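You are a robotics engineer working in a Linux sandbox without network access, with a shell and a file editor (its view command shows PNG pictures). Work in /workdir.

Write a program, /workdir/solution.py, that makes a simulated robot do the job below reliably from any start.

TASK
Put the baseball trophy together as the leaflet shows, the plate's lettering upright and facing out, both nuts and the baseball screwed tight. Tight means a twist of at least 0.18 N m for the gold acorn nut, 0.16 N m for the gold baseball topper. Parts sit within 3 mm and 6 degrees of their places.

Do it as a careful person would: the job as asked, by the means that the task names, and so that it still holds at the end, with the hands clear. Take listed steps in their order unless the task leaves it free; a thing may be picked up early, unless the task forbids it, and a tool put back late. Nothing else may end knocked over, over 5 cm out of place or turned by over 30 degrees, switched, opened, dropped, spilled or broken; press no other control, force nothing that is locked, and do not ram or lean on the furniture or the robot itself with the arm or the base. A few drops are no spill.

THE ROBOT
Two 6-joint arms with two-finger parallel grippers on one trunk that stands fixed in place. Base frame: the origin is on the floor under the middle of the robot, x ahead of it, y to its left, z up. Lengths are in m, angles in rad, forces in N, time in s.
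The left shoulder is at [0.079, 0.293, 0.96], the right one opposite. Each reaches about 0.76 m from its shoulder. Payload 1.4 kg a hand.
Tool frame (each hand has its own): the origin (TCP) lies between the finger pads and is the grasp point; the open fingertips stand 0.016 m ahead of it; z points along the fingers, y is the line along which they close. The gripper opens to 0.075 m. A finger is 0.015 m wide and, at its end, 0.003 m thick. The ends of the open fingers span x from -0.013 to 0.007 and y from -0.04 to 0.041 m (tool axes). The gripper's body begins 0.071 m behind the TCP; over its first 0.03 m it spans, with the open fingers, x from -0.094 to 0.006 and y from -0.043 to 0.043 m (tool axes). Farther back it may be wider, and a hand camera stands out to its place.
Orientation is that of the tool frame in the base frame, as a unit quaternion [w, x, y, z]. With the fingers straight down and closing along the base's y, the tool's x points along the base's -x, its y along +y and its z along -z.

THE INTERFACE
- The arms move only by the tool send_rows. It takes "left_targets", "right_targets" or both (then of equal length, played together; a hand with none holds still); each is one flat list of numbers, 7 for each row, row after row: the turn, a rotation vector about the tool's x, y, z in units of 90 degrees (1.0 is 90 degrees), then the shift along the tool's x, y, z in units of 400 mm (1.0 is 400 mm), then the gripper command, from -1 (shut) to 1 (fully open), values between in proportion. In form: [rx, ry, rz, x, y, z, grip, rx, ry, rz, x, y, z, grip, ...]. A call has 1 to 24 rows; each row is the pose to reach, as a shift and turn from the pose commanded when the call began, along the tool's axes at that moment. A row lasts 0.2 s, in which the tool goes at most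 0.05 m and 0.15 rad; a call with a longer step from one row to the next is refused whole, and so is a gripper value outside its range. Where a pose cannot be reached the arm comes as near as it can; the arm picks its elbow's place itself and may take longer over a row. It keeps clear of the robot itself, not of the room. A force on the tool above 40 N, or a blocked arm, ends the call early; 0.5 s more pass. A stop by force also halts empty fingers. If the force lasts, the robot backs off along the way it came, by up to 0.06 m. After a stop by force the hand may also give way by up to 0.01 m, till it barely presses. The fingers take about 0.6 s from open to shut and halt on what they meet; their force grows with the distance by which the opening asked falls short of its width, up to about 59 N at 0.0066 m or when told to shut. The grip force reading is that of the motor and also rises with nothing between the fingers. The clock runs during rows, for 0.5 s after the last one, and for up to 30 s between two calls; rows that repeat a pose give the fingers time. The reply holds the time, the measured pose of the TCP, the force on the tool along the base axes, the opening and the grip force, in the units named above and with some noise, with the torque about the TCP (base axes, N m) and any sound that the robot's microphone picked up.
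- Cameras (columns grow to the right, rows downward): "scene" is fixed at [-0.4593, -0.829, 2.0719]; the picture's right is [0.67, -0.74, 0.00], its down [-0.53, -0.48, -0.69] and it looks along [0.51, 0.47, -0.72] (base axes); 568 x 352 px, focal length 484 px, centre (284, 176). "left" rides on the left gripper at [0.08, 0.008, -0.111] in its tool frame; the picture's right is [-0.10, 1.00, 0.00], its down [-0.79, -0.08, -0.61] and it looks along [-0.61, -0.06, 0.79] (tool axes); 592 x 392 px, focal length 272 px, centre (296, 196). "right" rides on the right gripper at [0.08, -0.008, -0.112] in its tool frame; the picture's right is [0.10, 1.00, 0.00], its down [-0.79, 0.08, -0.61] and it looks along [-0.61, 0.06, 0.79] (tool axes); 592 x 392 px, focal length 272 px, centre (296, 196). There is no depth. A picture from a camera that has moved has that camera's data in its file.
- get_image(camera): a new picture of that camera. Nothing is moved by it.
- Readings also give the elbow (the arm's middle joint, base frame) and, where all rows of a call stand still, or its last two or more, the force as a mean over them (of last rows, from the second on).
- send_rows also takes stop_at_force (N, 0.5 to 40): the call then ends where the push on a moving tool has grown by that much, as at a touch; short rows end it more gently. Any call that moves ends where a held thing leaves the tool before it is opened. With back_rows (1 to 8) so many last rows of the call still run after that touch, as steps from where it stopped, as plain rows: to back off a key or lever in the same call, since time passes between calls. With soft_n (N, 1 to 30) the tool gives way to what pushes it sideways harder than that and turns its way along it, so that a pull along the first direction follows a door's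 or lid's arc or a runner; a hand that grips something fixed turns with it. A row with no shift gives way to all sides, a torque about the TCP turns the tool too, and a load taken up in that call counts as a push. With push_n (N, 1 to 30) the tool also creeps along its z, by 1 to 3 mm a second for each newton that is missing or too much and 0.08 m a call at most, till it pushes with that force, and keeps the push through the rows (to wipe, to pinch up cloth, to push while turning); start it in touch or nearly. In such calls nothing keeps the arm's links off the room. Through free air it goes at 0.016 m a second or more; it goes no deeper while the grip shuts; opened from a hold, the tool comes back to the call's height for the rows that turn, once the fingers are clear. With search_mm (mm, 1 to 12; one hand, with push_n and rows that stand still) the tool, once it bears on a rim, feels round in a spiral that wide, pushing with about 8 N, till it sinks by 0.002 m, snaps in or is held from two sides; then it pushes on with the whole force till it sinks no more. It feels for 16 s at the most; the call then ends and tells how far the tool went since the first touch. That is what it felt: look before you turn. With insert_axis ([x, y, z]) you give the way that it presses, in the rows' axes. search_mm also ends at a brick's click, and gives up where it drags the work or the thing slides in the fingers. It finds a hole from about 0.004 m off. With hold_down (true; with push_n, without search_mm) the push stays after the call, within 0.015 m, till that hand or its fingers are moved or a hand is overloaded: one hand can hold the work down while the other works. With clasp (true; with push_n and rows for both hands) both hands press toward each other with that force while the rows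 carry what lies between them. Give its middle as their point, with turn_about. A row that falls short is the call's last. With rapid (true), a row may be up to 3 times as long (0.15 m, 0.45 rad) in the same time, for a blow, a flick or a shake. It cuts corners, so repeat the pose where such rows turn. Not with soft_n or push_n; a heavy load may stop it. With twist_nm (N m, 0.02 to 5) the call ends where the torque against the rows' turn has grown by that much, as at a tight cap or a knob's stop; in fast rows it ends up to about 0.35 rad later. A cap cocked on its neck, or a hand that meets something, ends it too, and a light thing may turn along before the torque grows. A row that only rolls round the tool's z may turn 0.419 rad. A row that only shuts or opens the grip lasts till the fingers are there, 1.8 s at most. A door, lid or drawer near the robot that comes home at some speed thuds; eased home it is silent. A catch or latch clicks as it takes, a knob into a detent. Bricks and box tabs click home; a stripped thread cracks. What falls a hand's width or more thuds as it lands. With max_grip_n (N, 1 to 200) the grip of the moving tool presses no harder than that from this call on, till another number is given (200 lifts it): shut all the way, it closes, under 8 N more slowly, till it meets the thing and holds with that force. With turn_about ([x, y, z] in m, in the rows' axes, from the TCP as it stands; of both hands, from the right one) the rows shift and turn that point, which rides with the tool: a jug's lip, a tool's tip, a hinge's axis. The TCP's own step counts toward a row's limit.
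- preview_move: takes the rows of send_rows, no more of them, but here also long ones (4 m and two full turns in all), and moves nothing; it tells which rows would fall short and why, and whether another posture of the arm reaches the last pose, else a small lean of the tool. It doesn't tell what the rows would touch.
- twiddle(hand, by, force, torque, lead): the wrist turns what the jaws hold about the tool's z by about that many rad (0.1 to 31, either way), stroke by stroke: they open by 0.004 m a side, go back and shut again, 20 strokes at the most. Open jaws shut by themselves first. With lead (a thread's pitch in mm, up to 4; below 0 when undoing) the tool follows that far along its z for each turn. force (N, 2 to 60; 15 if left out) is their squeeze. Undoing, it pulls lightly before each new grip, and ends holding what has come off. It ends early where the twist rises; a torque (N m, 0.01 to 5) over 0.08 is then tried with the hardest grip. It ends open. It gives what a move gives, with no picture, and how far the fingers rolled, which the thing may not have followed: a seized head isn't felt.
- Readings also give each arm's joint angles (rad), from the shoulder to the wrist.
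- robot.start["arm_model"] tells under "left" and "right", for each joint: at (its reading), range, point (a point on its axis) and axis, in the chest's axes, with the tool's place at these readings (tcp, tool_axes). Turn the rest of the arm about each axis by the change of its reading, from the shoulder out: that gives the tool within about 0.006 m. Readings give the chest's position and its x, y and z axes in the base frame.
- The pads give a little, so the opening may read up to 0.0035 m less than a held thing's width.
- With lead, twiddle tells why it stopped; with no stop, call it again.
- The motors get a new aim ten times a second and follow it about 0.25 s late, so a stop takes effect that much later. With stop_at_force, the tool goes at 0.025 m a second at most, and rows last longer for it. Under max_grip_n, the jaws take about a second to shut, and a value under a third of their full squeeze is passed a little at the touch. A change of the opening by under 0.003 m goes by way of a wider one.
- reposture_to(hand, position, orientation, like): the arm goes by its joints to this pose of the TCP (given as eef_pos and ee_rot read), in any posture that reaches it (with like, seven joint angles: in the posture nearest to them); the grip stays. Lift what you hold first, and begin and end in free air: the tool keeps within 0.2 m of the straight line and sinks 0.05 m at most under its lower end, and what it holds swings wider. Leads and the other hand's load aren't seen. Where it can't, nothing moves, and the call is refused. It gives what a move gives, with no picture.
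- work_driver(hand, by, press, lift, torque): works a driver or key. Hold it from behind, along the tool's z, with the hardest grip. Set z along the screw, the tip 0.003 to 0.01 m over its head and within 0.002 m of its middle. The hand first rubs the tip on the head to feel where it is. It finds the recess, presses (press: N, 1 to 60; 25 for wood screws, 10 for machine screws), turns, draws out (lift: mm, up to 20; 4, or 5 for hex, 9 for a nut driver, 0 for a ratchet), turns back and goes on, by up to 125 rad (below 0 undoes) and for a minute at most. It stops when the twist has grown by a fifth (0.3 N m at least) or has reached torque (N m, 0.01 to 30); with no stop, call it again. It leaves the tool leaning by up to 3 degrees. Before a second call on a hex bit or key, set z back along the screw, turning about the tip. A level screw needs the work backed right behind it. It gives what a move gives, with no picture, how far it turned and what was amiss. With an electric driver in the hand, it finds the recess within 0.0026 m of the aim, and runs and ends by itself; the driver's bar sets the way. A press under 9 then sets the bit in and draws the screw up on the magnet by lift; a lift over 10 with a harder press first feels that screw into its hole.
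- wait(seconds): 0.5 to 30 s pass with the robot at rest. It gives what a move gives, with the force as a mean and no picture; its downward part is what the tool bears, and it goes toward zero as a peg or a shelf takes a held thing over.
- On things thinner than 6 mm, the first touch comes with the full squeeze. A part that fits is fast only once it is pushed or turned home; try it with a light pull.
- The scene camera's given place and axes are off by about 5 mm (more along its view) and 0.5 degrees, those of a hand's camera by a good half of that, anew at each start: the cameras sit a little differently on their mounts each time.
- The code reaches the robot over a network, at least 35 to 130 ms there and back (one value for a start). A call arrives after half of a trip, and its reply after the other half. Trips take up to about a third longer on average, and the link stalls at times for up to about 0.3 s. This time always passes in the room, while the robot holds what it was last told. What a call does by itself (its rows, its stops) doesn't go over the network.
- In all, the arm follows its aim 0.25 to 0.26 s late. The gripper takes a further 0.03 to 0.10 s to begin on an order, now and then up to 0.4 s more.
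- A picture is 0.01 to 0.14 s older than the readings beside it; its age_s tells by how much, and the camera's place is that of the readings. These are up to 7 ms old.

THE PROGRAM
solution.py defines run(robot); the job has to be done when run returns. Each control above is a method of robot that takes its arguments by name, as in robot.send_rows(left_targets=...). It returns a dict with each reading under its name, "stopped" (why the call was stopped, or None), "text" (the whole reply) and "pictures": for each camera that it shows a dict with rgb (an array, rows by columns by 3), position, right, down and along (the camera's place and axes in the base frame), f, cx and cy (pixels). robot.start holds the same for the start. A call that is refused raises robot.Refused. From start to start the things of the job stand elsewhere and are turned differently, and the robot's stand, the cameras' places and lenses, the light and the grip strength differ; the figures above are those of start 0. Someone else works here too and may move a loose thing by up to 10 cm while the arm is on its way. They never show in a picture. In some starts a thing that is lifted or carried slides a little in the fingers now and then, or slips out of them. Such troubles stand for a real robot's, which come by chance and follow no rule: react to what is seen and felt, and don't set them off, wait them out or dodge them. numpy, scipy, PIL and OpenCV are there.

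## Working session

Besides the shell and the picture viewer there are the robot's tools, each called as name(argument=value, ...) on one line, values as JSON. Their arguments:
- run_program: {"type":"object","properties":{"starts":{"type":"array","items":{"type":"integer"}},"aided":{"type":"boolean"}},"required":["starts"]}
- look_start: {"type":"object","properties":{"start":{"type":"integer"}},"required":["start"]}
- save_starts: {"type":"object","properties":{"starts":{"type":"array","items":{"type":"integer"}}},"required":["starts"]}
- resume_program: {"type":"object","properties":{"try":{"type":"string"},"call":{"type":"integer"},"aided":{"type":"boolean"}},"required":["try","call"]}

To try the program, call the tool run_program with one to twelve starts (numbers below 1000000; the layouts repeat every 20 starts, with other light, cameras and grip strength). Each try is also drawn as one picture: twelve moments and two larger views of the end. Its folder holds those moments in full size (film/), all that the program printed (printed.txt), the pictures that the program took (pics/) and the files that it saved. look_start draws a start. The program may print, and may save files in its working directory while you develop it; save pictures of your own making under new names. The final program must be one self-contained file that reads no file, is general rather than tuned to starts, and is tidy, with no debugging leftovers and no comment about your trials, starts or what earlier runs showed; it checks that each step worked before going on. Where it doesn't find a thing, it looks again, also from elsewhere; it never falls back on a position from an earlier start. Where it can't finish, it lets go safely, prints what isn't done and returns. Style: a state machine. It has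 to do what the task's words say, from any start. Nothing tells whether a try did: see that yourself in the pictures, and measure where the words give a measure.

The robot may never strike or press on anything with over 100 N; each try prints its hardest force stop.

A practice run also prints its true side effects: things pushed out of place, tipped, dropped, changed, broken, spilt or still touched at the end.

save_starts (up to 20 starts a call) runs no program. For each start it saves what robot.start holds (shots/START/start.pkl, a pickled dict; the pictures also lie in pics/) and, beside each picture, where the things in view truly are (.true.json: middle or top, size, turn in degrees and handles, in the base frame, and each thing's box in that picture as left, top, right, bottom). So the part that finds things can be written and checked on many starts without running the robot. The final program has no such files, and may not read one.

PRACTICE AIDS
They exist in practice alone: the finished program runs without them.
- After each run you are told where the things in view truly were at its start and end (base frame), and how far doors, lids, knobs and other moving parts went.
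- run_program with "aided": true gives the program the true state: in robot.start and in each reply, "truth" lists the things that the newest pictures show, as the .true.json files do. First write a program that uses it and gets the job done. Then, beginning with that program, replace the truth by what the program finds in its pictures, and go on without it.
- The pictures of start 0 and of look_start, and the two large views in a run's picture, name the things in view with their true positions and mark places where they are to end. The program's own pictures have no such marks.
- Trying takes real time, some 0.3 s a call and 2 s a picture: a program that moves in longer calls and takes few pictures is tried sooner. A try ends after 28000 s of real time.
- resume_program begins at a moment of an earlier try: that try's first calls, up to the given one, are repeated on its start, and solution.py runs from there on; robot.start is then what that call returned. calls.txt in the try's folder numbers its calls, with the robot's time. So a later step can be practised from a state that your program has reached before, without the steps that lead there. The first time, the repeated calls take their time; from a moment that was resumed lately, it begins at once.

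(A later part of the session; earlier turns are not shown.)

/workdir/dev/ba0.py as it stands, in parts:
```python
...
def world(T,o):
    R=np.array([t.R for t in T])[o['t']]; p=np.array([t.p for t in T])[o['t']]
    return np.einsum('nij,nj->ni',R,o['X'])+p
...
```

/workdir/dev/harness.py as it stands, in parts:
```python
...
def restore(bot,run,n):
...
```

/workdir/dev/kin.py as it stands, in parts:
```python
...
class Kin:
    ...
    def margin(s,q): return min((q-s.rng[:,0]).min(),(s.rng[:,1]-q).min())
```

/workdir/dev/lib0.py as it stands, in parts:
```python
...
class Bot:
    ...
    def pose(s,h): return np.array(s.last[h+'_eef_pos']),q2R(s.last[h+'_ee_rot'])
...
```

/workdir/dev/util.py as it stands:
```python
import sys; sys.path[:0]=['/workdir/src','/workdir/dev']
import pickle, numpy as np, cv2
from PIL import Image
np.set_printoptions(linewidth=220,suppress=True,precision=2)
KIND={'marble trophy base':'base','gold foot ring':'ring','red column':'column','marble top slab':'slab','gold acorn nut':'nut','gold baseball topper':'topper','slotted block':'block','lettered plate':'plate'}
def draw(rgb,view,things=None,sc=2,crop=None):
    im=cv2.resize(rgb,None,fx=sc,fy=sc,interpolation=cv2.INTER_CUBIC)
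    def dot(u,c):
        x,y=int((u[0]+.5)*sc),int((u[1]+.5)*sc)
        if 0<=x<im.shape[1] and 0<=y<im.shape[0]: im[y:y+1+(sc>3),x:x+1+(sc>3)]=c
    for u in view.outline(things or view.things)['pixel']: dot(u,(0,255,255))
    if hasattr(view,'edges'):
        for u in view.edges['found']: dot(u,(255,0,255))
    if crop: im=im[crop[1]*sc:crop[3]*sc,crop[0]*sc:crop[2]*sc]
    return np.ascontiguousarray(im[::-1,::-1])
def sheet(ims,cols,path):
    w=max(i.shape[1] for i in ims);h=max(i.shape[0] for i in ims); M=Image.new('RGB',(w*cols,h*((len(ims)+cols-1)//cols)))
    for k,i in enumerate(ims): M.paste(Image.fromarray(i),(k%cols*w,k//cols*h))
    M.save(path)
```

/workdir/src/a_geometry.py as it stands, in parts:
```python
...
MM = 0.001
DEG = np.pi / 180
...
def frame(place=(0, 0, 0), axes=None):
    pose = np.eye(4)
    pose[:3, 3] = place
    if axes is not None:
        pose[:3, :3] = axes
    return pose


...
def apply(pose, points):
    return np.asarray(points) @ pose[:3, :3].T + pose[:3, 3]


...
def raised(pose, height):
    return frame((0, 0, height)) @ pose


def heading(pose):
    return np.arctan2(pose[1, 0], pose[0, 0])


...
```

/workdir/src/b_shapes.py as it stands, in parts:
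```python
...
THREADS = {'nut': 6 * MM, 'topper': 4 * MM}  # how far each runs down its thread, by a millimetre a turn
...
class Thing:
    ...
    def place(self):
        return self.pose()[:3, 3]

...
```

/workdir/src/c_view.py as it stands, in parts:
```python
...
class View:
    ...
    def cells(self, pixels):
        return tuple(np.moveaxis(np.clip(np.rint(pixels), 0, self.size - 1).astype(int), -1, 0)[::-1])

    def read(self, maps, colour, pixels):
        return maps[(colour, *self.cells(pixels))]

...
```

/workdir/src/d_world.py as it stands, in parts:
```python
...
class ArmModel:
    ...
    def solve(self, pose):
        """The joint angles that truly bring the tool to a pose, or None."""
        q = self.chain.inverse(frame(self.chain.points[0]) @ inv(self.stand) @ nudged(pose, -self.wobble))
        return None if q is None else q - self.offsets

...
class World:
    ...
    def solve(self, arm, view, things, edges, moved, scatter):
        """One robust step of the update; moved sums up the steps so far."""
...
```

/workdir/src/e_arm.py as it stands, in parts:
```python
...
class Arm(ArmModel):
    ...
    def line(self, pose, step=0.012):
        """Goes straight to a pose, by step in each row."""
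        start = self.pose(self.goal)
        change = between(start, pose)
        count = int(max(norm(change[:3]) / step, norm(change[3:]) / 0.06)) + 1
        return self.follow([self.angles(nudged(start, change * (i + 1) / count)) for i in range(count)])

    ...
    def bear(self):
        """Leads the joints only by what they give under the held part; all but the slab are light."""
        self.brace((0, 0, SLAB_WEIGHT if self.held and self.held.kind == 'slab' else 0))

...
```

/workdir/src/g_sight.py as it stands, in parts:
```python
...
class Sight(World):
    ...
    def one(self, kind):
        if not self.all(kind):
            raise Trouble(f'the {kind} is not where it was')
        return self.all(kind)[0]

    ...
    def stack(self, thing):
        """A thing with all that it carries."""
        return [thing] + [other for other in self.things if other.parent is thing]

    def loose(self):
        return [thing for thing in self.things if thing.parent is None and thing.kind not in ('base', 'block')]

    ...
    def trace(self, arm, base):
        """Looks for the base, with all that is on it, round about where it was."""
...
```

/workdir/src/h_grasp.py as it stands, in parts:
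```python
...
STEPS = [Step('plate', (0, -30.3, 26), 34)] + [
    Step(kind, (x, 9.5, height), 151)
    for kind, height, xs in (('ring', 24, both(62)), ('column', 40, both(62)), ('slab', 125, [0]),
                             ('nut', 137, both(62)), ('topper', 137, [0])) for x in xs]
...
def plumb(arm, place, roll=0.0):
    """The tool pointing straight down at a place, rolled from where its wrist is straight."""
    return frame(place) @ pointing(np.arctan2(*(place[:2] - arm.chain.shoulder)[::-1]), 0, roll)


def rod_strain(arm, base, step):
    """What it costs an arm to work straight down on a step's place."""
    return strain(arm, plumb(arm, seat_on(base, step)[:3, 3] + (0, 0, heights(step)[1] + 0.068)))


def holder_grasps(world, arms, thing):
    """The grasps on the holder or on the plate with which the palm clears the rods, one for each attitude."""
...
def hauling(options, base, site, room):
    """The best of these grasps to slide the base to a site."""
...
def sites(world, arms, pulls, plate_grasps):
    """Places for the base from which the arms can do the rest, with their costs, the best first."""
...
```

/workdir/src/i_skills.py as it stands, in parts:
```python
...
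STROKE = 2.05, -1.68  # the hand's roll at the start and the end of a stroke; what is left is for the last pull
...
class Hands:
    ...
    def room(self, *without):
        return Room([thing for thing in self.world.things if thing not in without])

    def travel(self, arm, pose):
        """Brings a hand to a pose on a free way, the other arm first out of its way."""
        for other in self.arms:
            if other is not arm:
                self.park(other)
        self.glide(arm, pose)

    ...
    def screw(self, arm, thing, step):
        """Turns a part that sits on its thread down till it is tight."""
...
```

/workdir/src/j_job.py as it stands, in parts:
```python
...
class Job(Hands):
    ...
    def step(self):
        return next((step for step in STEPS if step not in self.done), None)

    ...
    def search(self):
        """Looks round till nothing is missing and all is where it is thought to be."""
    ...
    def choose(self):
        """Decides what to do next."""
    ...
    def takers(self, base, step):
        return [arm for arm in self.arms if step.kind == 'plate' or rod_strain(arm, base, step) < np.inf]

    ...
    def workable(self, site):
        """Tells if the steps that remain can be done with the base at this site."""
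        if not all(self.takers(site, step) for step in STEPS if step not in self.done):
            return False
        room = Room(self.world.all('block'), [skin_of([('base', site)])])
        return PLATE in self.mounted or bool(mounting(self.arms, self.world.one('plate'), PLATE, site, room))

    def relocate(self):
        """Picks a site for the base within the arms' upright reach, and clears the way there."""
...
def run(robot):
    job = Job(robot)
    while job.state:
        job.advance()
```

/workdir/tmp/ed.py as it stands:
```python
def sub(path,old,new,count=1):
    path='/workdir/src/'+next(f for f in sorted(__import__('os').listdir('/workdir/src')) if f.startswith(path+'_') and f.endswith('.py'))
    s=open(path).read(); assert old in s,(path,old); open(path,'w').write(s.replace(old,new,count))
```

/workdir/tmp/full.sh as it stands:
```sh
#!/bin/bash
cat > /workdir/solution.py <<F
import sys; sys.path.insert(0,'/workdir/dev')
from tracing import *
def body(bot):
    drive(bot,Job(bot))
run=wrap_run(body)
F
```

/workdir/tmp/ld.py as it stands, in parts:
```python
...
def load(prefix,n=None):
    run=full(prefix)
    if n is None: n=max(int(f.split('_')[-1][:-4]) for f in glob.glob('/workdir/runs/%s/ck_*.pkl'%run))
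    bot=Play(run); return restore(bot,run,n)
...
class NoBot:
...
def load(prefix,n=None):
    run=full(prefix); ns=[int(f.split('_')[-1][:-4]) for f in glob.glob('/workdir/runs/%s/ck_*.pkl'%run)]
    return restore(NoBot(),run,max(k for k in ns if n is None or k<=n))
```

```bash
cd /workdir; cat src/e_arm.py src/f_plan.py; sed -n 1,173p src/a_geometry.py
```

```text
from d_world import *
# ------------------------------------------------------------------- motion

LAG = np.array([5.3, 13, 9, 6.5, 9, 6.5]) * MM + SLACK  # how far friction keeps a joint behind its aim
STIFFNESS = np.array([80, 80, 80, 12, 12, 12])  # N m per rad
OPEN = 0.075
SLAB_WEIGHT = 3


class Arm(ArmModel):
    """Moves one arm to true poses, making up for the friction in its joints."""

    def __init__(self, robot, side):
        super().__init__(robot.start, side)
        self.robot, self.held, self.opening, self.parked = robot, None, OPEN, False
        self.aim, self.goal, self.way, self.trim = self.q, self.q, np.zeros(6), np.zeros(6)
        self.idle = [0.05]  # readings of the torque while the wrist turned freely
        self.shunned = []

    def read(self, reply):
        w, *xyz = reply[self.side + '_ee_rot']
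        q = self.chain.inverse(frame(reply[self.side + '_eef_pos'], Rotation.from_quat([*xyz, w]).as_matrix()))
        self.q = np.array(reply[self.side + '_joint angles'])[Chain.JOINTS] if q is None else q
        self.sense, self.gap = np.tanh((self.aim - self.q) / 0.003), reply[self.side + '_finger_gap']
        return reply

    def picture(self):
        picture = self.robot.get_image(camera=self.side)['pictures'][self.side]
        q = self.chain.inverse(self.camera_as_read(picture) @ inv(self.given_mount))
        self.q = self.q if q is None else q
        return picture

    def send(self, aims, **options):
        """Commands these joint angles, one row each or more where the step is too long."""
        rows, last = [], self.aim
        for aim in aims:
            step = between(self.chain.forward(last), self.chain.forward(aim))
            count = int(max(norm(step[:3]) / 0.04, norm(step[3:]) / 0.145, abs(aim - last).max() / 0.15)) + 1
            rows += list(np.linspace(last, aim, count + 1)[1:])
            last = aim
        for first in range(0, len(rows), 24):
            back, targets = inv(self.chain.forward(self.aim)), []
            for self.aim in rows[first:first + 24]:
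                step = back @ self.chain.forward(self.aim)
                targets += [*rotvec(step) / (np.pi / 2), *step[:3, 3] / 0.4, 2 * self.opening / OPEN - 1]
            reply = self.read(self.robot.send_rows(**{self.side + '_targets': list(map(float, targets))}, **options))
            if reply['stopped'] or any('reach' in key or 'short' in key for key in reply):
                self.resume()
                raise (Resisted if 'torque' in str(reply['stopped']) else Trouble)(f'the {self.side} arm was held up')
        return reply

    def resume(self):
        """Makes the arm's present pose its command, after a call that ended elsewhere."""
        pose = self.chain.forward(self.q)
        *xyz, w = Rotation.from_matrix(pose[:3, :3]).as_quat()
        self.aim = self.q
        self.aim_at_rest()
        self.read(self.robot.reposture_to(hand=self.side, position=pose[:3, 3].tolist(), orientation=[w, *xyz],
                                          like=np.insert(self.q, 2, 0).tolist()))

    def angles(self, pose):
        q = self.solve(pose)
        if self.chain.margin(q) < 0.02:
            raise Trouble(f'the {self.side} arm cannot reach that far')
        return q

    def follow(self, path, **options):
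        """Leads the links along a path of joint angles."""
        aims, turned = [], self.goal
        for self.goal in path:
            moving = abs(self.goal - turned) > 0.002
            self.way = np.where(moving, np.sign(self.goal - turned), self.way)
            turned = np.where(moving, self.goal, turned)
            aims.append(self.goal + self.way * LAG + self.trim)
        return self.send(aims + aims[-1:], **options)

    def line(self, pose, step=0.012):
        """Goes straight to a pose, by step in each row."""
        start = self.pose(self.goal)
        change = between(start, pose)
        count = int(max(norm(change[:3]) / step, norm(change[3:]) / 0.06)) + 1
        return self.follow([self.angles(nudged(start, change * (i + 1) / count)) for i in range(count)])

    def creep(self, place, tolerance, steps):
        """Moves on by a part of what the hand is short of a place, step by step, till it is within tolerance."""
        for _ in range(steps):
            miss = place - self.pose()[:3, 3]
            if norm(miss) > tolerance:
                self.line(frame(0.6 * miss) @ self.pose(self.goal), 0.003)

    def error(self):
        """How far each link is short of its goal."""
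        return self.goal - self.q + SLACK * self.sense

    def settle(self, pose, tolerance):
        """Comes exactly to a pose, each joint from the side that it needs to go on downward."""
        self.goal = self.angles(pose)
        ahead = self.angles(raised(pose, -0.015)) - self.goal
        self.way = np.where(abs(ahead) > 0.002, np.sign(ahead), np.where(self.way, self.way, 1))
        for _ in range(3):
            aim = self.goal + self.way * LAG + self.trim
            back = aim - self.way * (2 * LAG + 0.012)
            self.send([back, back, back, (aim + back) / 2, (5 * aim + back) / 6, aim, aim])
            if norm(between(self.pose(), pose)[:3] * [1, 1, 0.5]) < tolerance:
                break
            self.trim = np.clip(self.trim + 0.6 * self.error(), -0.05, 0.05)

    def brace(self, force):
        """Leads the soft joints by as much as they give when the tool exerts a force."""
        wrench = np.r_[force, np.cross(self.pose()[:3, 3], force)]
        self.trim = wrench @ self.chain.twists(self.q) / STIFFNESS

    def bear(self):
        """Leads the joints only by what they give under the held part; all but the slab are light."""
        self.brace((0, 0, SLAB_WEIGHT if self.held and self.held.kind == 'slab' else 0))

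    def relax(self):
        """Stays where the hand is and stops pushing."""
        self.aim_at_rest()
        self.send([self.q] * 2)

    def aim_at_rest(self):
        self.goal, self.way, self.trim = self.q, np.zeros(6), np.zeros(6)

    def grip(self, opening):
        self.opening = opening
        self.send([self.aim] * 3)

    def shun(self, tool):
        """Notes a grasp that did not work out."""
        q = self.solve(tool)
        if q is not None:
            self.shunned.append(q)

    def feels(self, thing):
        """Tells if the fingers are as far apart as a thing is wide."""
        width = HOLDS[thing.hold].width * MM
        return max(width - 0.0045, width / 3) < self.gap < width + 0.003
from e_arm import *
# -------------------------------------------------------------- free space

SKINS = {kind: np.vstack([piece.skin() for piece in pieces]) for kind, pieces in SHAPES.items()}
CORNERS = {kind: np.vstack([piece.faces.reshape(-1, 3) for piece in pieces]) for kind, pieces in SHAPES.items()}
STAND_FRONT, STAND_TOP = 0.185, 0.92  # the hands keep out of the robot's own stand

Body = namedtuple('Body', 'kind pose')
Load = namedtuple('Load', 'kind local')


def bodies(arm, q, opening, load=None):
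    """Wrist, hand and load at these joint angles."""
    tool = arm.pose(q)
    parts = [('palm', np.eye(4)), ('camera', np.eye(4)),
             ('wrist', frame(arm.chain.wrist) @ spin(-arm.chain.senses[5] * q[5])),
             ('left finger', frame((0, opening / 2, 0))), ('right finger', frame((0, -opening / 2, 0)))]
    return [Body(kind, tool @ local) for kind, local in parts + ([(load.kind, load.local)] if load else [])]


def skin_of(parts):
    return np.vstack([np.zeros((0, 3))] + [apply(pose, SKINS[kind]) for kind, pose in parts])


class Room:
    """Tells how much room a hand has among the things on the table."""

    def __init__(self, things, points=()):
        self.points = np.vstack([skin_of((thing.kind, thing.pose()) for thing in things), *points])

    def gap(self, parts, most=0.03):
        """The distance from bodies to the nearest thing, up to most."""
        least = most
        for kind, pose in parts:
            for piece in SHAPES[kind]:
                offsets = self.points - apply(pose, piece.middle)
                near = self.points[np.einsum('ij,ij->i', offsets, offsets) < (piece.radius + least) ** 2]
                if len(near):
                    outside = apply(inv(pose), near) @ piece.planes[:, :3].T + piece.planes[:, 3]
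                    least = min(least, outside.max(1).min())
        return least

    def clearance(self, parts, touching=False):
        """The gap to things, table and stand; with touching, fingers and load may meet the table."""
        least = self.gap(parts)
        for kind, pose in parts:
            corners = apply(pose, CORNERS[kind])
            least = min(least, np.maximum(corners[:, 0] - STAND_FRONT, corners[:, 2] - STAND_TOP).min() + 0.02)
            if not touching or kind in ('palm', 'camera', 'wrist'):
                least = min(least, corners[:, 2].min() - TOP)
        return least

    def route(self, arm, goal):
        """A path of joint angles on which hand and load touch nothing."""
        def room_at(q):
            opening = arm.gap if arm.held else max(arm.gap, arm.opening)
            return self.clearance(bodies(arm, q, opening, arm.held)) if arm.chain.margin(q) > 0.02 else -1

        def stretch(a, b):
            step = between(arm.pose(a), arm.pose(b))
            return list(np.linspace(a, b, int(max(norm(step[:3]) / 0.025, abs(b - a).max() / 0.1)) + 2)[1:])

        def free(q, need):
            place = arm.pose(q)[:3, 3]
            return room_at(q) >= min(need, *(room + 8 * need * norm(place - end) for room, end in zip(tight, places)))

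        def lifted(q, height):
            pose = raised(arm.pose(q), height)
            inward = np.r_[arm.chain.shoulder - pose[:2, 3], 0]
            for share in np.arange(0, 0.4, 0.03):
                above = arm.solve(frame(inward * share) @ pose)
                if arm.chain.margin(above) > 0.04:
                    return above
            return q

        ends = arm.goal, goal
        places, tight = [arm.pose(q)[:3, 3] for q in ends], [room_at(q) - 0.003 for q in ends]
        levels = max(place[2] for place in places) + np.arange(0, 0.2, 0.03)
        detours = [[]] + [[lifted(q, level - place[2]) for q, place in zip(ends, places)] for level in levels]
        swerves = [[a, (a + b) / 2 + CHANCE.normal(0, 0.25, 6), b] for a, b in detours[1:] for _ in range(10)]
        for need, choices in ((0.025, detours), (0.014, detours), (0.02, swerves), (0.006, detours + swerves)):
            for vias in choices:
                stops = [ends[0], *vias, goal]
                legs = [stretch(a, b) for a, b in zip(stops, stops[1:])]
                if all(free(q, need) for leg in legs for q in leg):
                    return [q for leg in legs for q in leg + leg[-1:]]
        raise Trouble(f'the {arm.side} arm finds no free way')
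"""Puts the baseball trophy together.

A Kalman filter fits the outlines of the parts to the pictures of the hand
cameras.  It tracks where the parts are, how a part sits in the fingers and how
far the arms truly are from their readings.  A state machine (class Job) draws
the base near enough to be worked on from straight above, rakes in with the slab
what is out of reach, and mounts the parts in the leaflet's order.

Shapes are given in mm, all else in m and rad.
"""
import copy
import itertools
from collections import Counter, namedtuple
from contextlib import suppress

import cv2
import numpy as np
from scipy.spatial import ConvexHull, cKDTree
from scipy.spatial.transform import Rotation

MM = 0.001
DEG = np.pi / 180
TOP = 0.72  # height given to the table top; the filter shifts the arms to suit
CHANCE = np.random.default_rng(0)


class Trouble(Exception):
    """A step did not work as planned."""


class Resisted(Trouble):
    """A turn was stopped by the torque against it."""


# ---------------------------------------------------------------- geometry

def rot(vector):
    return cv2.Rodrigues(np.asarray(vector, float))[0]


def rotvec(matrix):
    return Rotation.from_matrix(matrix[:3, :3]).as_rotvec()


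def frame(place=(0, 0, 0), axes=None):
    pose = np.eye(4)
    pose[:3, 3] = place
    if axes is not None:
        pose[:3, :3] = axes
    return pose


def spin(angle):
    return frame(axes=rot([0, 0, angle]))


def inv(pose):
    return frame(-pose[:3, 3] @ pose[:3, :3], pose[:3, :3].T)


def apply(pose, points):
    return np.asarray(points) @ pose[:3, :3].T + pose[:3, 3]


def nudged(pose, change):
    """The pose shifted and turned about its own origin, in its parent's axes."""
    return frame(pose[:3, 3] + change[:3], rot(change[3:]) @ pose[:3, :3])


def between(a, b):
    """The change that nudges pose a to pose b."""
    return np.r_[b[:3, 3] - a[:3, 3], rotvec(b[:3, :3] @ a[:3, :3].T)]


def raised(pose, height):
    return frame((0, 0, height)) @ pose


def heading(pose):
    return np.arctan2(pose[1, 0], pose[0, 0])


def lean(pose):
    return np.arccos(np.clip(pose[2, 2], -1, 1))


def wrap(angle):
    return (angle + np.pi) % (2 * np.pi) - np.pi


def norm(vector):
    return np.linalg.norm(vector, axis=-1)


def twist_of(axes, origin):
    """Maps a shift and a turn about origin, in these axes, to a world twist."""
    return np.block([[axes, np.cross(origin, axes.T).T], [np.zeros((3, 3)), axes]])


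def pointing(yaw, tilt=0.0, roll=0.0):
    """A tool that points down, leans by tilt toward yaw and is rolled."""
    return frame(axes=rot([0, 0, yaw]) @ rot([0, -tilt, 0]) @ rot([0, 0, roll]) @ np.diag([-1.0, 1, -1]))


class Chain:
    """The kinematics of one arm as its motors read them."""

    JOINTS = [0, 1, 3, 4, 5, 6]

    def __init__(self, start, side):
        model = start['arm_model'][side]
        chest = frame(start['chest position'], np.array(start['chest axes']).T)
        self.at, self.range, points, axes = (
            np.array(model[key])[self.JOINTS] for key in ('at', 'range', 'point', 'axis'))
        self.points = apply(chest, points)
        self.axes = axes / norm(axes)[:, None] @ chest[:3, :3].T
        self.home = frame(apply(chest, model['tcp']),
                          Rotation.from_matrix(chest[:3, :3] @ np.array(model['tool_axes']).T).as_matrix())
        self.shoulder = self.points[0, :2]
        wrist = self.points[5] + self.axes[5] * ((self.points[4] - self.points[5]) @ self.axes[5])
        self.wrist = apply(inv(self.home), wrist)
        self.bearing = np.arctan2(-self.axes[1, 0], self.axes[1, 1])
        flat = [self.in_plane(p - self.points[0], self.bearing) for p in (*self.points[1:4], wrist)]
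        self.root, self.links = flat[0], np.diff(flat)
        self.wrist_at = self.wrist_angles(self.home, self.bearing)
        fingers = self.home[:3, 2]
        self.senses = np.sign([self.axes[0, 2], 1, 1, 1,
                               self.axes[1] @ np.cross(self.axes[4], fingers), self.axes[5] @ fingers])

    @staticmethod
    def in_plane(vector, bearing):
        return complex(vector[0] * np.cos(bearing) + vector[1] * np.sin(bearing), vector[2])

    @staticmethod
    def wrist_angles(pose, bearing):
        axes = rot([0, 0, -bearing]) @ pose[:3, :3]
        x, y, z = axes[:, 2]
        return np.array([np.arctan2(-x, -z), np.arccos(np.clip(-y, -1, 1)), np.arctan2(axes[1, 0], axes[1, 1])])

    def forward(self, q, twists=None):
        pose = np.eye(4)
        for i, (axis, point) in enumerate(zip(self.axes, self.points)):
            if twists is not None:
                along = pose[:3, :3] @ axis
                twists[:, i] = np.r_[np.cross(apply(pose, point), along), along]
            turn = rot(axis * (q[i] - self.at[i]))
            pose = pose @ frame(point - turn @ point, turn)
        return pose @ self.home

    def twists(self, q):
        twists = np.zeros((6, 6))
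        self.forward(q, twists)
        return twists

    def inverse(self, pose):
        """The joint angles for a pose, elbow up, or None where it is too far."""
        wrist = apply(pose, self.wrist) - self.points[0]
        bearing = np.arctan2(wrist[1], wrist[0])
        pitch, swing, roll = wrap(self.wrist_angles(pose, bearing) - self.wrist_at)
        upper, fore, last = self.links
        span = self.in_plane(wrist, bearing) - last * np.exp(-1j * pitch) - self.root
        cosine = (abs(upper) ** 2 + abs(span) ** 2 - abs(fore) ** 2) / (2 * abs(upper) * abs(span))
        if abs(cosine) >= 1:
            return None
        elbow = span / abs(span) * abs(upper) * np.exp(1j * np.arccos(cosine))
        first, second = -np.angle(elbow / upper), -np.angle((span - elbow) / fore)
        q = self.at + self.senses * [bearing - self.bearing, first, second - first, pitch - second, swing, roll]
        middle = self.range.mean(1)
        return middle + wrap(q - middle)

    def margin(self, q):
        """How far the joints are from their stops, in rad."""
        return -1.0 if q is None else min((q - self.range[:, 0]).min(), (self.range[:, 1] - q).min())
```

```bash
cd /workdir; grep -n -A14 "^Hold\b\|^HOLDS\|^THREADS" src/*.py | head -50; cat > tmp/t58.py <<'E'
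from ld import *
J=load('048_start62',400); b=J.world.one('base')
print(np.round(b.place(),3),heading(b.pose())/DEG,[a.chain.shoulder for a in J.arms])
print(J.arms[0].chain.range)
for a in J.arms:
  for z in (0.88,0.90,0.92,0.93,0.945,0.96):
    row=[]
    for r in np.arange(0.34,0.48,0.01):
        p=np.r_[a.chain.shoulder+r*np.array([0.68,-0.733*np.sign(a.chain.shoulder[1])]),z]
        q=a.solve(plumb(a,p)); row.append('%5.2f'%a.chain.margin(q))
    print(a.side,z,' '.join(row))
E
cd tmp; python t58.py; ls /workdir/runs | grep -E "^(048|050|042|038)"; cat /workdir/runs/051_start122*/printed.txt
```

```text
src/b_shapes.py:70:THREADS = {'nut': 6 * MM, 'topper': 4 * MM}  # how far each runs down its thread, by a millimetre a turn
src/b_shapes.py-71-COUNTS = {'base': 1, 'block': 1, 'slab': 1, 'column': 2, 'topper': 1, 'ring': 2, 'nut': 2}
src/b_shapes.py-72-
src/b_shapes.py-73-# Where each kind is held: the place on it, how far ahead of the TCP, and its width there.
src/b_shapes.py:74:Hold = namedtuple('Hold', 'place depth width')
src/b_shapes.py:75:HOLDS = {
src/b_shapes.py-76-    'base': Hold((0, -30.3, 30.3), 11, 16),
src/b_shapes.py-77-    'plate': Hold((0, 0, 29), 9, 3),
src/b_shapes.py-78-    'ring': Hold((0, 0, 5.5), 11.5, 42),
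src/b_shapes.py-79-    'column': Hold((0, 0, 58), 3, 30),
src/b_shapes.py-80-    'slab': Hold((0, 0, 17.5), 11, 6),
src/b_shapes.py-81-    'nut': Hold((0, 0, 9.5), 10, 26),
src/b_shapes.py-82-    'topper': Hold((0, 0, 59.7), 0, 54),
src/b_shapes.py-83-    'rake': Hold((-73, 0, 7.5), 11, 52),  # the slab, held by its end
src/b_shapes.py-84-}
src/b_shapes.py-85-
src/b_shapes.py-86-
src/b_shapes.py-87-class Thing:
src/b_shapes.py-88-    """Something with a shape and a pose in its parent (None, an arm or a thing)."""
src/b_shapes.py-89-
[ 0.34 -0.    0.72] -92.99733130331241 [array([ 0.06, -0.3 ]), array([0.06, 0.3 ])]
[[-2.58  3.02]
 [-1.54  2.06]
 [ 0.03  3.05]
 [-1.54  1.54]
 [ 0.03  3.11]
 [-2.06  2.06]]
right 0.88  0.47  0.45  0.42  0.40  0.38  0.35  0.32  0.28  0.24  0.20  0.15  0.08 -0.03 -1.00
right 0.9  0.39  0.37  0.35  0.33  0.30  0.28  0.24  0.21  0.17  0.12  0.06 -0.03 -1.00 -1.00
right 0.92  0.32  0.30  0.28  0.26  0.23  0.20  0.17  0.13  0.08  0.03 -0.05 -1.00 -1.00 -1.00
right 0.93  0.28  0.26  0.24  0.22  0.19  0.16  0.12  0.08  0.04 -0.03 -0.13 -1.00 -1.00 -1.00
right 0.945  0.23  0.21  0.18  0.16  0.13  0.10  0.06  0.01 -0.04 -0.13 -1.00 -1.00 -1.00 -1.00
right 0.96  0.17  0.15  0.12  0.10  0.07  0.03 -0.01 -0.06 -0.14 -1.00 -1.00 -1.00 -1.00 -1.00
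left 0.88  0.55  0.54  0.52  0.50  0.47  0.45  0.42  0.39  0.36  0.32  0.28  0.23  0.17  0.09
left 0.9  0.48  0.46  0.44  0.42  0.40  0.38  0.35  0.32  0.29  0.25  0.20  0.15  0.07 -0.09
left 0.92  0.41  0.39  0.37  0.35  0.33  0.30  0.27  0.24  0.21  0.16  0.11  0.05 -0.07 -1.00
left 0.93  0.37  0.35  0.33  0.31  0.29  0.26  0.23  0.20  0.16  0.12  0.06 -0.02 -1.00 -1.00
left 0.945  0.31  0.29  0.27  0.25  0.23  0.20  0.17  0.14  0.10  0.05 -0.02 -0.16 -1.00 -1.00
left 0.96  0.25  0.23  0.21  0.19  0.17  0.14  0.11  0.07  0.02 -0.04 -0.14 -1.00 -1.00 -1.00
038_start42
038_start43
038_start44
038_start45
038_start46
038_start48
038_start49
038_start55
038_start56
038_start57
038_start58
038_start59
042_start60
042_start61
042_start62
042_start65
042_start67
042_start70
042_start71
042_start72
042_start73
042_start74
042_start77
042_start97
048_start105
048_start107
048_start62
048_start70
050_start107
050_start65
050_start73
050_start74
Trouble: the nut is not where it should be
Trouble: there is no site for the base
Trouble: there is no site for the base
Trouble: there is no site for the base
Trouble: there is no site for the base
Trouble: there is no site for the base
Trouble: there is no site for the base
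Trouble: there is no site for the base
Not done: topper
```

```bash
cd /workdir; cat dev/tracing.py | head -120; ls runs/042_start62 | head -40; for r in runs/051_*; do echo $r; ls $r | tr '\n' ' '; echo; done | head -8
```

```text
from harness import *
from j_job import *
def mm(d): return '%s %s'%(np.round(d[:3]*1000,1),np.round(d[3:]/DEG,1))
def instrument(bot,moves=True,looks=True):
    def patch(cls,name,after):
        f=getattr(cls,name); f=getattr(f,'orig',f)
        def g(s,*a,**k):
            r=f(s,*a,**k); after(s,r,*a); return r
        g.orig=f; setattr(cls,name,g)
    def moved(tag):
        def after(arm,r,*a):
            print(bot.n,tag,arm.side[0],'err',mm(between(arm.pose(arm.goal),arm.pose())),'trim',np.round(arm.trim*1000).astype(int),'F',np.round(bot.last[arm.side+'_force']))
        return after
    if moves:
        patch(Arm,'follow',moved('follow')); patch(Arm,'settle',moved('settle'))
        patch(Arm,'grip',lambda arm,r,*a:print(bot.n,'grip gap %.1f'%(arm.gap*1000),bot.last[arm.side+'_gripper_force']))
    if looks:
        patch(Hands,'swing',lambda J,r,arm,place,roll:print('   swing %.2f M %.2f'%(roll,r)))
        patch(Hands,'over_seat',lambda J,r,T,step:print('   over',T.kind,np.round(r*1000,1),'lean %.1f'%(lean(T.pose())/DEG)))
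        patch(Sight,'look',lambda W,r,arm:print(bot.n,'look',arm.side[0],' '.join('%s%.2f'%(t.kind[:2],x) for t,x in W.shares.items()),'| held '+mm(np.r_[arm.held.local[:3,3],rotvec(arm.held.pose())]) if arm.held else ''))
    def overlay(W,r,arm):
        im=draw(np.clip(W.view.image,0,255).astype(np.uint8),W.view,W.things+arm.hand(),sc=2)
        Image.fromarray(im).save('ov_%d.jpg'%bot.n,quality=90)
    if isinstance(bot,Play):
        f=Sight.look
        def g(W,arm):
            r=f(W,arm); overlay(W,r,arm); return r
        g.orig=getattr(f,'orig',f); Sight.look=g
def drive(bot,job,until=None,moves=True):
    """Runs the state machine with checkpoints; the trace goes to trace.txt."""
    import contextlib
    instrument(bot,moves)
    with open('trace.txt','w') as f, contextlib.redirect_stdout(f):
        try:
            while job.state is not None:
                name=job.state.__name__
                if not isinstance(bot,Play): checkpoint(bot,job); bot.save()
                if until and until(job): break
                T,p=job.thing,job.plan
                print('==',bot.n,name,*((T.kind,p.arm.side,np.round(T.place()[:2],3),'tilt',round(np.degrees(np.arccos(min(1,-p.tool[2,2])))),job.then.__name__,np.round(np.reshape(p.goal,(-1,4,4))[-1,:2,3],2)) if name=='fetch' else ()),flush=True)
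                job.advance()
        except Exception: traceback.print_exc(file=f)
    print(''.join(open('trace.txt').readlines()[-2:])[-300:])
calls.txt
ck_0.pkl
ck_102.pkl
ck_114.pkl
ck_123.pkl
ck_125.pkl
ck_126.pkl
ck_139.pkl
ck_148.pkl
ck_150.pkl
ck_151.pkl
ck_165.pkl
ck_172.pkl
ck_181.pkl
ck_189.pkl
ck_191.pkl
ck_192.pkl
ck_205.pkl
ck_215.pkl
ck_217.pkl
ck_218.pkl
ck_227.pkl
ck_234.pkl
ck_248.pkl
ck_25.pkl
ck_256.pkl
ck_265.pkl
ck_275.pkl
ck_277.pkl
ck_278.pkl
ck_287.pkl
ck_300.pkl
ck_302.pkl
ck_303.pkl
ck_35.pkl
ck_382.pkl
ck_396.pkl
ck_405.pkl
ck_407.pkl
ck_408.pkl
runs/051_start112
calls.txt film.png printed.txt solution.py 
runs/051_start113
calls.txt film.png printed.txt solution.py 
runs/051_start114
calls.txt film.png printed.txt solution.py 
runs/051_start115
calls.txt film.png printed.txt solution.py 
```

```bash
cd /workdir/tmp; cat > t59.py <<'E'
# site chosen in each layout and how far the trophy could be pushed before a step is out of reach
from ld import *
import re, time
from multiprocessing import Pool
def one(run):
    tr=open('/workdir/runs/%s/trace.txt'%run).read()
    m=re.search(r'^== (\d+) relocate',tr,re.M)
    n=int((m or re.search(r'^== (\d+) choose',tr,re.M)).group(1))
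    J=restore(NoBot(),run,n); b=J.world.one('base'); t=time.time()
    state=J.choose()
    if state==J.relocate:
        try: J.relocate()
        except Trouble as e: return '%s %s'%(run,e)
    site=b.pose() if J.site is None else J.site
    def reserve(step):
        for d in np.arange(0,0.1,0.004):
            if not any(rod_strain(a,frame((d,0,0))@site,step)<np.inf for a in J.arms): break
        return round(d*1000)
    return '%s L%2d %-8s from %s to %s yaw %.0f reserve %s first %s %.0fs'%(run,int(run.split('start')[1])%20,state.__name__,np.round(b.place()[:2],2),np.round(site[:2,3],2),heading(site)/DEG,[reserve(s) for s in STEPS[-3:]],J.thing and J.thing.kind,time.time()-t)
runs=sorted([os.path.basename(r) for r in glob.glob('/workdir/runs/038_*')+glob.glob('/workdir/runs/042_*')],key=lambda r:int(r.split('start')[1])%20)
with Pool(4) as p:
    for l in p.imap(one,runs): print(l,flush=True)
E
nproc; time OMP_NUM_THREADS=1 python t59.py | tee t59_old.txt
```

```text
2multiprocessing.pool.RemoteTraceback: 
"""
Traceback (most recent call last):
  File "/workdir/tmp/t59.py", line 12, in one
    try: J.relocate()
         ~~~~~~~~~~^^
  File "/workdir/src/j_job.py", line 107, in relocate
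    return self.arrange(base, lambda room: hauling(pulls, base, self.site, room), self.haul)
           ~~~~~~~~~~~~^^^^^^^^^^^^^^^^^^^^^^^^^^^^^^^^^^^^^^^^^^^^^^^^^^^^^^^^^^^^^^^^^^^^^
  File "/workdir/src/j_job.py", line 138, in arrange
    return self.shift(blocker, self.users(blocker), [*sweep, *plan.sweep], [*waiting, thing])
           ~~~~~~~~~~^^^^^^^^^^^^^^^^^^^^^^^^^^^^^^^^^^^^^^^^^^^^^^^^^^^^^^^^^^^^^^^^^^^^^^^^
  File "/workdir/src/j_job.py", line 141, in shift
    return self.arrange(thing, lambda room: ferrying(self.world, self.arms, thing, takers, sweep, room),
           ~~~~~~~~~~~~^^^^^^^^^^^^^^^^^^^^^^^^^^^^^^^^^^^^^^^^^^^^^^^^^^^^^^^^^^^^^^^^^^^^^^^^^^^^^^^^^
  File "/workdir/src/j_job.py", line 133, in arrange
    return self.order(thing, plan, then)
           ~~~~~~~~~~^^^^^^^^^^^^^^^^^^^
  File "/workdir/src/j_job.py", line 147, in order
    self.moves[self.step()] += 1
    ^^^^^^^^^^
AttributeError: 'Job' object has no attribute 'moves'
"""

The above exception was the direct cause of the following exception:

Traceback (most recent call last):
  File "/workdir/tmp/t59.py", line 22, in <module>
    for l in p.imap(one,runs): print(l,flush=True)
             ~~~~~~^^^^^^^^^^
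AttributeError: 'Job' object has no attribute 'moves'

real	0m2.163s
user	0m3.781s
sys	0m0.100s
```

```bash
cd /workdir/tmp; sed -i 's/t=time.time()$/t=time.time(); J.moves=Counter(); J.troubles=Counter()\n    for a in J.arms: a.shunned=[]/; s/Pool(4)/Pool(2)/' t59.py; time OMP_NUM_THREADS=1 python t59.py | tee t59_old.txt
```

```text
042_start60 L 0 relocate from [ 0.57 -0.02] to [ 0.38 -0.2 ] yaw -93 reserve [36, 76, 60] first slab 1s
042_start61 L 1 relocate from [ 0.61 -0.06] to [ 0.42 -0.2 ] yaw -93 reserve [16, 52, 40] first ring 1s
038_start42 L 2 relocate from [ 0.5  -0.03] to [0.34 0.  ] yaw -93 reserve [68, 32, 20] first base 0s
042_start62 L 2 relocate from [ 0.5  -0.02] to [0.34 0.  ] yaw -93 reserve [64, 36, 16] first base 0s
038_start43 L 3 relocate from [ 0.58 -0.09] to [ 0.38 -0.18] yaw -94 reserve [72, 96, 96] first nut 1s
038_start44 L 4 relocate from [ 0.54 -0.05] to [ 0.36 -0.2 ] yaw -93 reserve [88, 96, 96] first column 1s
038_start45 L 5 relocate from [ 0.51 -0.1 ] to [ 0.34 -0.1 ] yaw -94 reserve [24, 96, 68] first base 0s
042_start65 L 5 relocate from [ 0.51 -0.1 ] to [ 0.34 -0.1 ] yaw -94 reserve [24, 96, 68] first base 0s
038_start46 L 6 relocate from [ 0.46 -0.2 ] to [ 0.34 -0.16] yaw -93 reserve [72, 96, 96] first column 1s
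042_start67 L 7 relocate from [ 0.57 -0.09] to [ 0.38 -0.2 ] yaw -93 reserve [44, 80, 68] first ring 1s
038_start48 L 8 relocate from [ 0.57 -0.09] to [ 0.38 -0.18] yaw -93 reserve [44, 88, 72] first slab 1s
038_start49 L 9 relocate from [ 0.58 -0.02] to [ 0.42 -0.24] yaw -113 reserve [12, 76, 48] first ring 1s
042_start70 L10 relocate from [ 0.51 -0.02] to [ 0.34 -0.16] yaw -94 reserve [68, 96, 96] first slab 1s
042_start71 L11 relocate from [ 0.54 -0.2 ] to [ 0.36 -0.2 ] yaw -93 reserve [56, 96, 84] first nut 1s
042_start72 L12 relocate from [ 0.5  -0.16] to [ 0.34 -0.16] yaw -93 reserve [84, 96, 96] first topper 1s
042_start73 L13 relocate from [ 0.57 -0.09] to [ 0.4  -0.16] yaw -93 reserve [12, 64, 44] first column 1s
042_start74 L14 relocate from [ 0.5  -0.16] to [ 0.34 -0.18] yaw -94 reserve [96, 96, 96] first base 0s
038_start55 L15 relocate from [ 0.5  -0.16] to [ 0.34 -0.16] yaw -94 reserve [96, 96, 96] first ring 1s
038_start56 L16 relocate from [ 0.43 -0.16] to [ 0.38 -0.2 ] yaw -83 reserve [44, 64, 60] first base 0s
038_start57 L17 relocate from [ 0.57 -0.23] to [ 0.4  -0.26] yaw -93 reserve [84, 96, 96] first topper 1s
042_start77 L17 relocate from [ 0.57 -0.23] to [ 0.4  -0.26] yaw -93 reserve [80, 96, 92] first topper 1s
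042_start97 L17 relocate from [ 0.57 -0.23] to [ 0.4  -0.26] yaw -93 reserve [84, 96, 96] first topper 1s
038_start58 L18 relocate from [ 0.54 -0.12] to [ 0.36 -0.18] yaw -93 reserve [72, 96, 96] first base 0s
038_start59 L19 relocate from [ 0.54 -0.13] to [ 0.36 -0.16] yaw -94 reserve [44, 96, 80] first column 1s
real	0m9.743s
user	0m18.076s
sys	0m0.118s
```

```bash
cd /workdir/tmp; cat > e60.py <<'E'
from ed import sub
sub('h',"""        rods = cells[:, None] + apply(axes, [np.array(step.place) * MM for step in STEPS[1:3]])
""","""        rods = cells[:, None] + apply(axes, [np.array(step.place) * MM for step in STEPS if step.kind in THREADS])
""")
sub('i',"""def standing(pose):""","""def above(arm, pose, height):
    \"\"\"The pose raised by as much of a height as the arm can reach.\"\"\"
    poses = [raised(pose, part) for part in np.linspace(height, 0, 8, endpoint=False)]
    return next((pose for pose in poses if arm.chain.margin(arm.solve(pose)) > 0.03), poses[-1])


def standing(pose):""")
sub('i',"""        \"\"\"Lifts the hand straight up, by as much of this height as it can.\"\"\"
        arm.bear()
        poses = [raised(arm.pose(), part) for part in np.linspace(height, 0, 8, endpoint=False)]
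        arm.line(next((pose for pose in poses if arm.chain.margin(arm.solve(pose)) > 0.03), poses[-1]))
""","""        arm.bear()
        arm.line(above(arm, arm.pose(), height))
""")
sub('i',"self.travel(arm, raised(plumb(arm, place(), STROKE[0]), 0.04))","self.travel(arm, above(arm, plumb(arm, place(), STROKE[0]), 0.04))")
sub('j',"""        base = self.world.one('base')
        if self.site is not None or not self.workable(base.pose()):
            return self.relocate
""","""        base, roofed = self.world.one('base'), self.world.one('slab').parent is not None
        if not roofed and (self.site is not None or not self.workable(base.pose())):
            return self.relocate
""")
sub('j',"        if self.world.one('slab').parent is None:\n","        if not roofed:\n")
sub('j',"        takers = self.takers(base.pose(), step)\n","        takers = self.takers(base.pose(), step) or self.arms\n")
sub('j',"""        self.screw(min(self.arms, key=lambda arm: rod_strain(arm, base, step)), self.mounted[step], step)
""","""        arm = min(self.arms, key=lambda arm: (rod_strain(arm, base, step), arm is not self.plan.arm))
        self.screw(arm, self.mounted[step], step)
""")
E
python e60.py; awk 'length>120' ../src/*.py; OMP_NUM_THREADS=1 python t59.py > t59_new.txt; diff <(cut -d' ' -f1- t59_old.txt | sed 's/ [0-9]*s$//') <(sed 's/ [0-9]*s$//' t59_new.txt); sed -n 240,275p ../runs/051_start117/calls.txt | cut -c1-200; cat ../runs/051_start117/printed.txt; cat ../dev/harness.py
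```

```text
240 375.7 s get_image
241 377.6 s send_rows
242 377.7 s get_image
243 381.6 s send_rows
244 383.0 s send_rows
245 384.6 s send_rows
246 384.6 s get_image
247 391.3 s send_rows
248 392.3 s send_rows
249 393.1 s reposture_to
250 398.9 s send_rows
251 400.9 s send_rows
252 401.0 s get_image
253 402.6 s send_rows
254 402.6 s get_image
255 404.8 s send_rows
256 406.0 s send_rows
257 407.4 s send_rows
258 409.2 s send_rows
259 409.2 s get_image
260 413.7 s send_rows
261 413.8 s get_image
262 415.4 s send_rows
263 417.0 s send_rows
264 418.4 s send_rows
265 420.0 s send_rows
266 420.1 s get_image
267 426.2 s send_rows
268 429.2 s send_rows
269 430.0 s reposture_to
270 435.5 s send_rows
271 437.5 s send_rows
272 437.6 s get_image
273 439.4 s send_rows
274 439.4 s get_image
275 441.6 s send_rows
Trouble: the nut is not where it should be
Trouble: the right arm was held up
The trophy is together.
from rec import *
import traceback, time, io, os, glob
import b_shapes
def truth_of(bot,kind,near):
    c=[t for t in bot.truth if KIND.get(t['name'])==kind]
    return min(c,key=lambda t:np.linalg.norm(np.array(t['centre'])-near)) if c else None
def wrap_run(body):
    def run(robot):
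        bot=Rec(robot)
        try: body(bot)
        except Exception: traceback.print_exc(file=sys.stdout)
        finally: bot.save()
    return run
def checkpoint(bot,obj):
    class P(pickle.Pickler):
        def persistent_id(s,o):
            if o is bot: return 'bot'
            if o is bot.Refused: return 'none'
            if type(o).__name__=='View': return 'none'
            if type(o) is list:
                for k,v in b_shapes.SHAPES.items():
                    if o is v: return k
    with open('ck_%d.pkl'%bot.n,'wb') as f: P(f).dump(obj)
def restore(bot,run,n):
    class U(pickle.Unpickler):
        def persistent_load(s,k): return bot if k=='bot' else None if k=='none' else b_shapes.SHAPES[k]
    bot.n0=n
    job=U(open('/workdir/runs/%s/ck_%d.pkl'%(run,n),'rb')).load()
    upgrade(job.world)
    for T in job.world.members: T.__dict__.setdefault("hold",getattr(T,"kind",None))
    job.mishaps=b_shapes.Trouble,bot.Refused; job.active=job.active or job.arms[0]
    for arm in job.arms:
        for k,v in dict(idle=[0.05],shunned=[],parked=n>0 and arm is not job.active).items(): arm.__dict__.setdefault(k,v)
    return job
def upgrade(W):
    import numpy as np
    if not hasattr(W,'votes'):
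        W.votes=np.where(W.bare,1.,-1.); W.unseen=np.ones(W.votes.shape)
    for arm in W.arms:
        if len(arm.blur)==8:
            arm.blur=np.r_[arm.blur,0]; arm.slot=np.r_[arm.slot,len(W.cov)]; W.cov=np.pad(W.cov,(0,1)); W.cov[-1,-1]=0.09
```

```bash
cd /workdir/tmp; grep "L 2" t59_new.txt; cat > t61.py <<'E'
from ld import *
import re
for run in ('042_start62','038_start42'):
    tr=open('/workdir/runs/%s/trace.txt'%run).read()
    n=int(re.search(r'^== (\d+) relocate',tr,re.M).group(1))
    J=restore(NoBot(),run,n); b=J.world.one('base'); plate=J.world.one('plate')
    for T in J.world.things: print(T.kind,np.round(T.place()[:2],2),end='; ')
    print()
    pulls=holder_grasps(J.world,J.arms,b); pg=holder_grasps(J.world,J.arms,plate)
    fixed=J.room(*J.world.stack(b),*J.world.loose())
    for p in sites(J.world,J.arms,pulls,pg)[:25]:
        print('%.2f'%p.cost,np.round(p.goal[:2,3],2),round(heading(p.goal)/DEG),bool(hauling(pulls,b,p.goal,fixed)),J.workable(p.goal))
E
python t61.py
```

```text
038_start42 L 2 relocate from [ 0.5  -0.03] to [0.34 0.  ] yaw -93 reserve [68, 32, 20] first base 0s
042_start62 L 2 relocate from [ 0.5  -0.02] to [0.34 0.  ] yaw -93 reserve [64, 36, 16] first base 0s
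base [ 0.5  -0.02]; block [0.4  0.18]; plate [0.4  0.18]; ring [ 0.54 -0.18]; nut [0.41 0.3 ]; topper [0.42 0.41]; ring [0.55 0.19]; column [0.61 0.15]; slab [ 0.48 -0.31]; column [ 0.41 -0.41]; nut [ 0.38 -0.15]; 
5.01 [ 0.34 -0.16] -93 True True
5.14 [ 0.34 -0.14] -93 True True
5.19 [ 0.34 -0.14] -83 True True
5.26 [0.34 0.02] -93 True True
5.28 [ 0.34 -0.02] -93 True False
5.38 [ 0.36 -0.14] -83 True True
5.38 [ 0.34 -0.12] -93 True True
5.42 [ 0.34 -0.12] -83 True True
5.42 [ 0.36 -0.14] -73 True True
5.45 [ 0.36 -0.14] -93 True True
5.45 [ 0.34 -0.02] -83 True False
5.54 [ 0.34 -0.16] -103 True True
5.59 [ 0.32 -0.14] -93 True True
5.60 [ 0.32 -0.16] -93 True True
5.61 [ 0.36 -0.12] -83 True True
5.62 [ 0.32 -0.18] -93 True True
5.62 [ 0.34 -0.02] -103 True False
5.62 [ 0.34 -0.18] -93 True True
5.63 [ 0.36 -0.2 ] -93 True True
5.63 [ 0.34 -0.1 ] -93 True True
5.64 [ 0.34 -0.2 ] -93 True True
5.65 [ 0.36 -0.14] -63 True True
5.65 [ 0.36 -0.18] -93 True True
5.65 [ 0.36 -0.12] -73 True True
5.66 [0.34 0.02] -103 True True
base [ 0.5  -0.03]; block [0.4  0.18]; plate [0.4  0.18]; column [0.61 0.15]; ring [ 0.54 -0.19]; nut [0.41 0.3 ]; topper [0.42 0.41]; ring [0.55 0.19]; slab [ 0.48 -0.31]; column [ 0.41 -0.42]; nut [ 0.38 -0.15]; 
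5.01 [ 0.34 -0.16] -93 True True
5.15 [ 0.34 -0.14] -93 True True
5.20 [ 0.34 -0.14] -83 True True
5.26 [0.34 0.02] -93 True True
5.28 [ 0.34 -0.02] -93 True False
5.39 [ 0.36 -0.14] -83 True True
5.39 [ 0.34 -0.12] -93 True True
5.43 [ 0.36 -0.14] -73 True True
5.43 [ 0.34 -0.12] -83 True True
5.46 [ 0.36 -0.14] -93 True True
5.46 [ 0.34 -0.02] -83 True False
5.56 [ 0.34 -0.16] -103 True True
5.57 [ 0.38 -0.14] -63 True True
5.60 [ 0.32 -0.14] -93 True True
5.61 [ 0.32 -0.16] -93 True True
5.61 [ 0.36 -0.12] -83 True True
5.62 [ 0.34 -0.02] -103 True False
5.63 [ 0.32 -0.18] -93 True True
5.63 [ 0.34 -0.18] -93 True True
5.64 [ 0.36 -0.2 ] -93 True True
5.64 [ 0.34 -0.1 ] -93 True True
5.65 [ 0.34 -0.2 ] -93 True True
5.65 [ 0.36 -0.14] -63 True True
5.66 [ 0.36 -0.18] -93 True True
5.66 [ 0.36 -0.12] -73 True True
```

```bash
cd /workdir/tmp; sed -i 's/J.moves=Counter();/J.moves=Counter(); J.site=None;/' t59.py; OMP_NUM_THREADS=1 python t59.py > t59_new.txt; diff <(sed 's/ [0-9]*s$//' t59_old.txt) <(sed 's/ [0-9]*s$//' t59_new.txt); cat ../dev/rec.py | head -70
```

```text
3,4c3,4
< 038_start42 L 2 relocate from [ 0.5  -0.03] to [0.34 0.  ] yaw -93 reserve [68, 32, 20] first base
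< 042_start62 L 2 relocate from [ 0.5  -0.02] to [0.34 0.  ] yaw -93 reserve [64, 36, 16] first base
---
> 038_start42 L 2 relocate from [ 0.5  -0.03] to [ 0.34 -0.16] yaw -93 reserve [48, 96, 84] first nut
> 042_start62 L 2 relocate from [ 0.5  -0.02] to [ 0.34 -0.16] yaw -93 reserve [52, 96, 88] first nut
"""Recording / replaying robot wrappers."""
from util import *
import copy
def pack(r):
    r=dict(r)
    if r.get('pictures'):
        r['pictures']={c:dict(p,rgb=cv2.imencode('.png',p['rgb'],[cv2.IMWRITE_PNG_COMPRESSION,1])[1]) for c,p in r['pictures'].items()}
    return r
def unpack(r):
    r=dict(r)
    if r.get('pictures'): r['pictures']={c:dict(p,rgb=cv2.imdecode(p['rgb'],1)) for c,p in r['pictures'].items()}
    return r
class Rec:
    n0=0
    def __init__(s,robot): s.robot=robot; s.start=robot.start; s.Refused=robot.Refused; s.log=[('start',{},pack(robot.start))]; s.truth=robot.start.get('truth',[]); s.last=robot.start
    def __getattr__(s,name):
        def call(**a):
            try: r=getattr(s.robot,name)(**a)
            except s.Refused as e: s.log.append((name,a,{'refused':str(e)})); print('REFUSED',name,e); raise
            s.log.append((name,a,pack(r))); s.truth=r.get('truth',s.truth); s.last=r
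            extra={k:v for k,v in r.items() if not k.startswith(('left_','right_','chest','time_s','text','stops so','pictures','truth','stopped','arm_model','taken')) and 'allow a turn' not in k}
            if extra or r.get('stopped'): print('  !',s.n,name,r.get('stopped'),extra)
            return r
        return call
    @property
    def n(s): return len(s.log)-1+s.n0
    def save(s): pickle.dump(s.log,open('log.pkl','wb'))
class End(BaseException): pass
class Play:
    n0=0
    n=property(lambda s:s.k+s.n0)
    def save(s): pass
    class Refused(Exception): pass
    def __init__(s,run,stop=10**9):
        s.log=pickle.load(open('/workdir/runs/%s/log.pkl'%run,'rb')); s.start=s.last=unpack(s.log[0][2]); s.k=0; s.stop=stop; s.truth=s.start.get('truth',[])
    def __getattr__(s,name):
        def call(**a):
            s.k+=1
            if s.k>=len(s.log) or s.n>s.stop: raise End('end of log')
            n,b,r=s.log[s.k]
            if n!=name: raise End('diverged at %d: %s vs %s'%(s.n,name,n))
            if 'refused' in r: raise s.Refused(r['refused'])
            s.truth=r.get('truth',s.truth); s.last=unpack(r); return s.last
        return call
```

```bash
cd /workdir; df -h . | tail -1; bash tmp/full.sh
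```

```text
/dev/vda        252G  3.4G   78G   5% /
```

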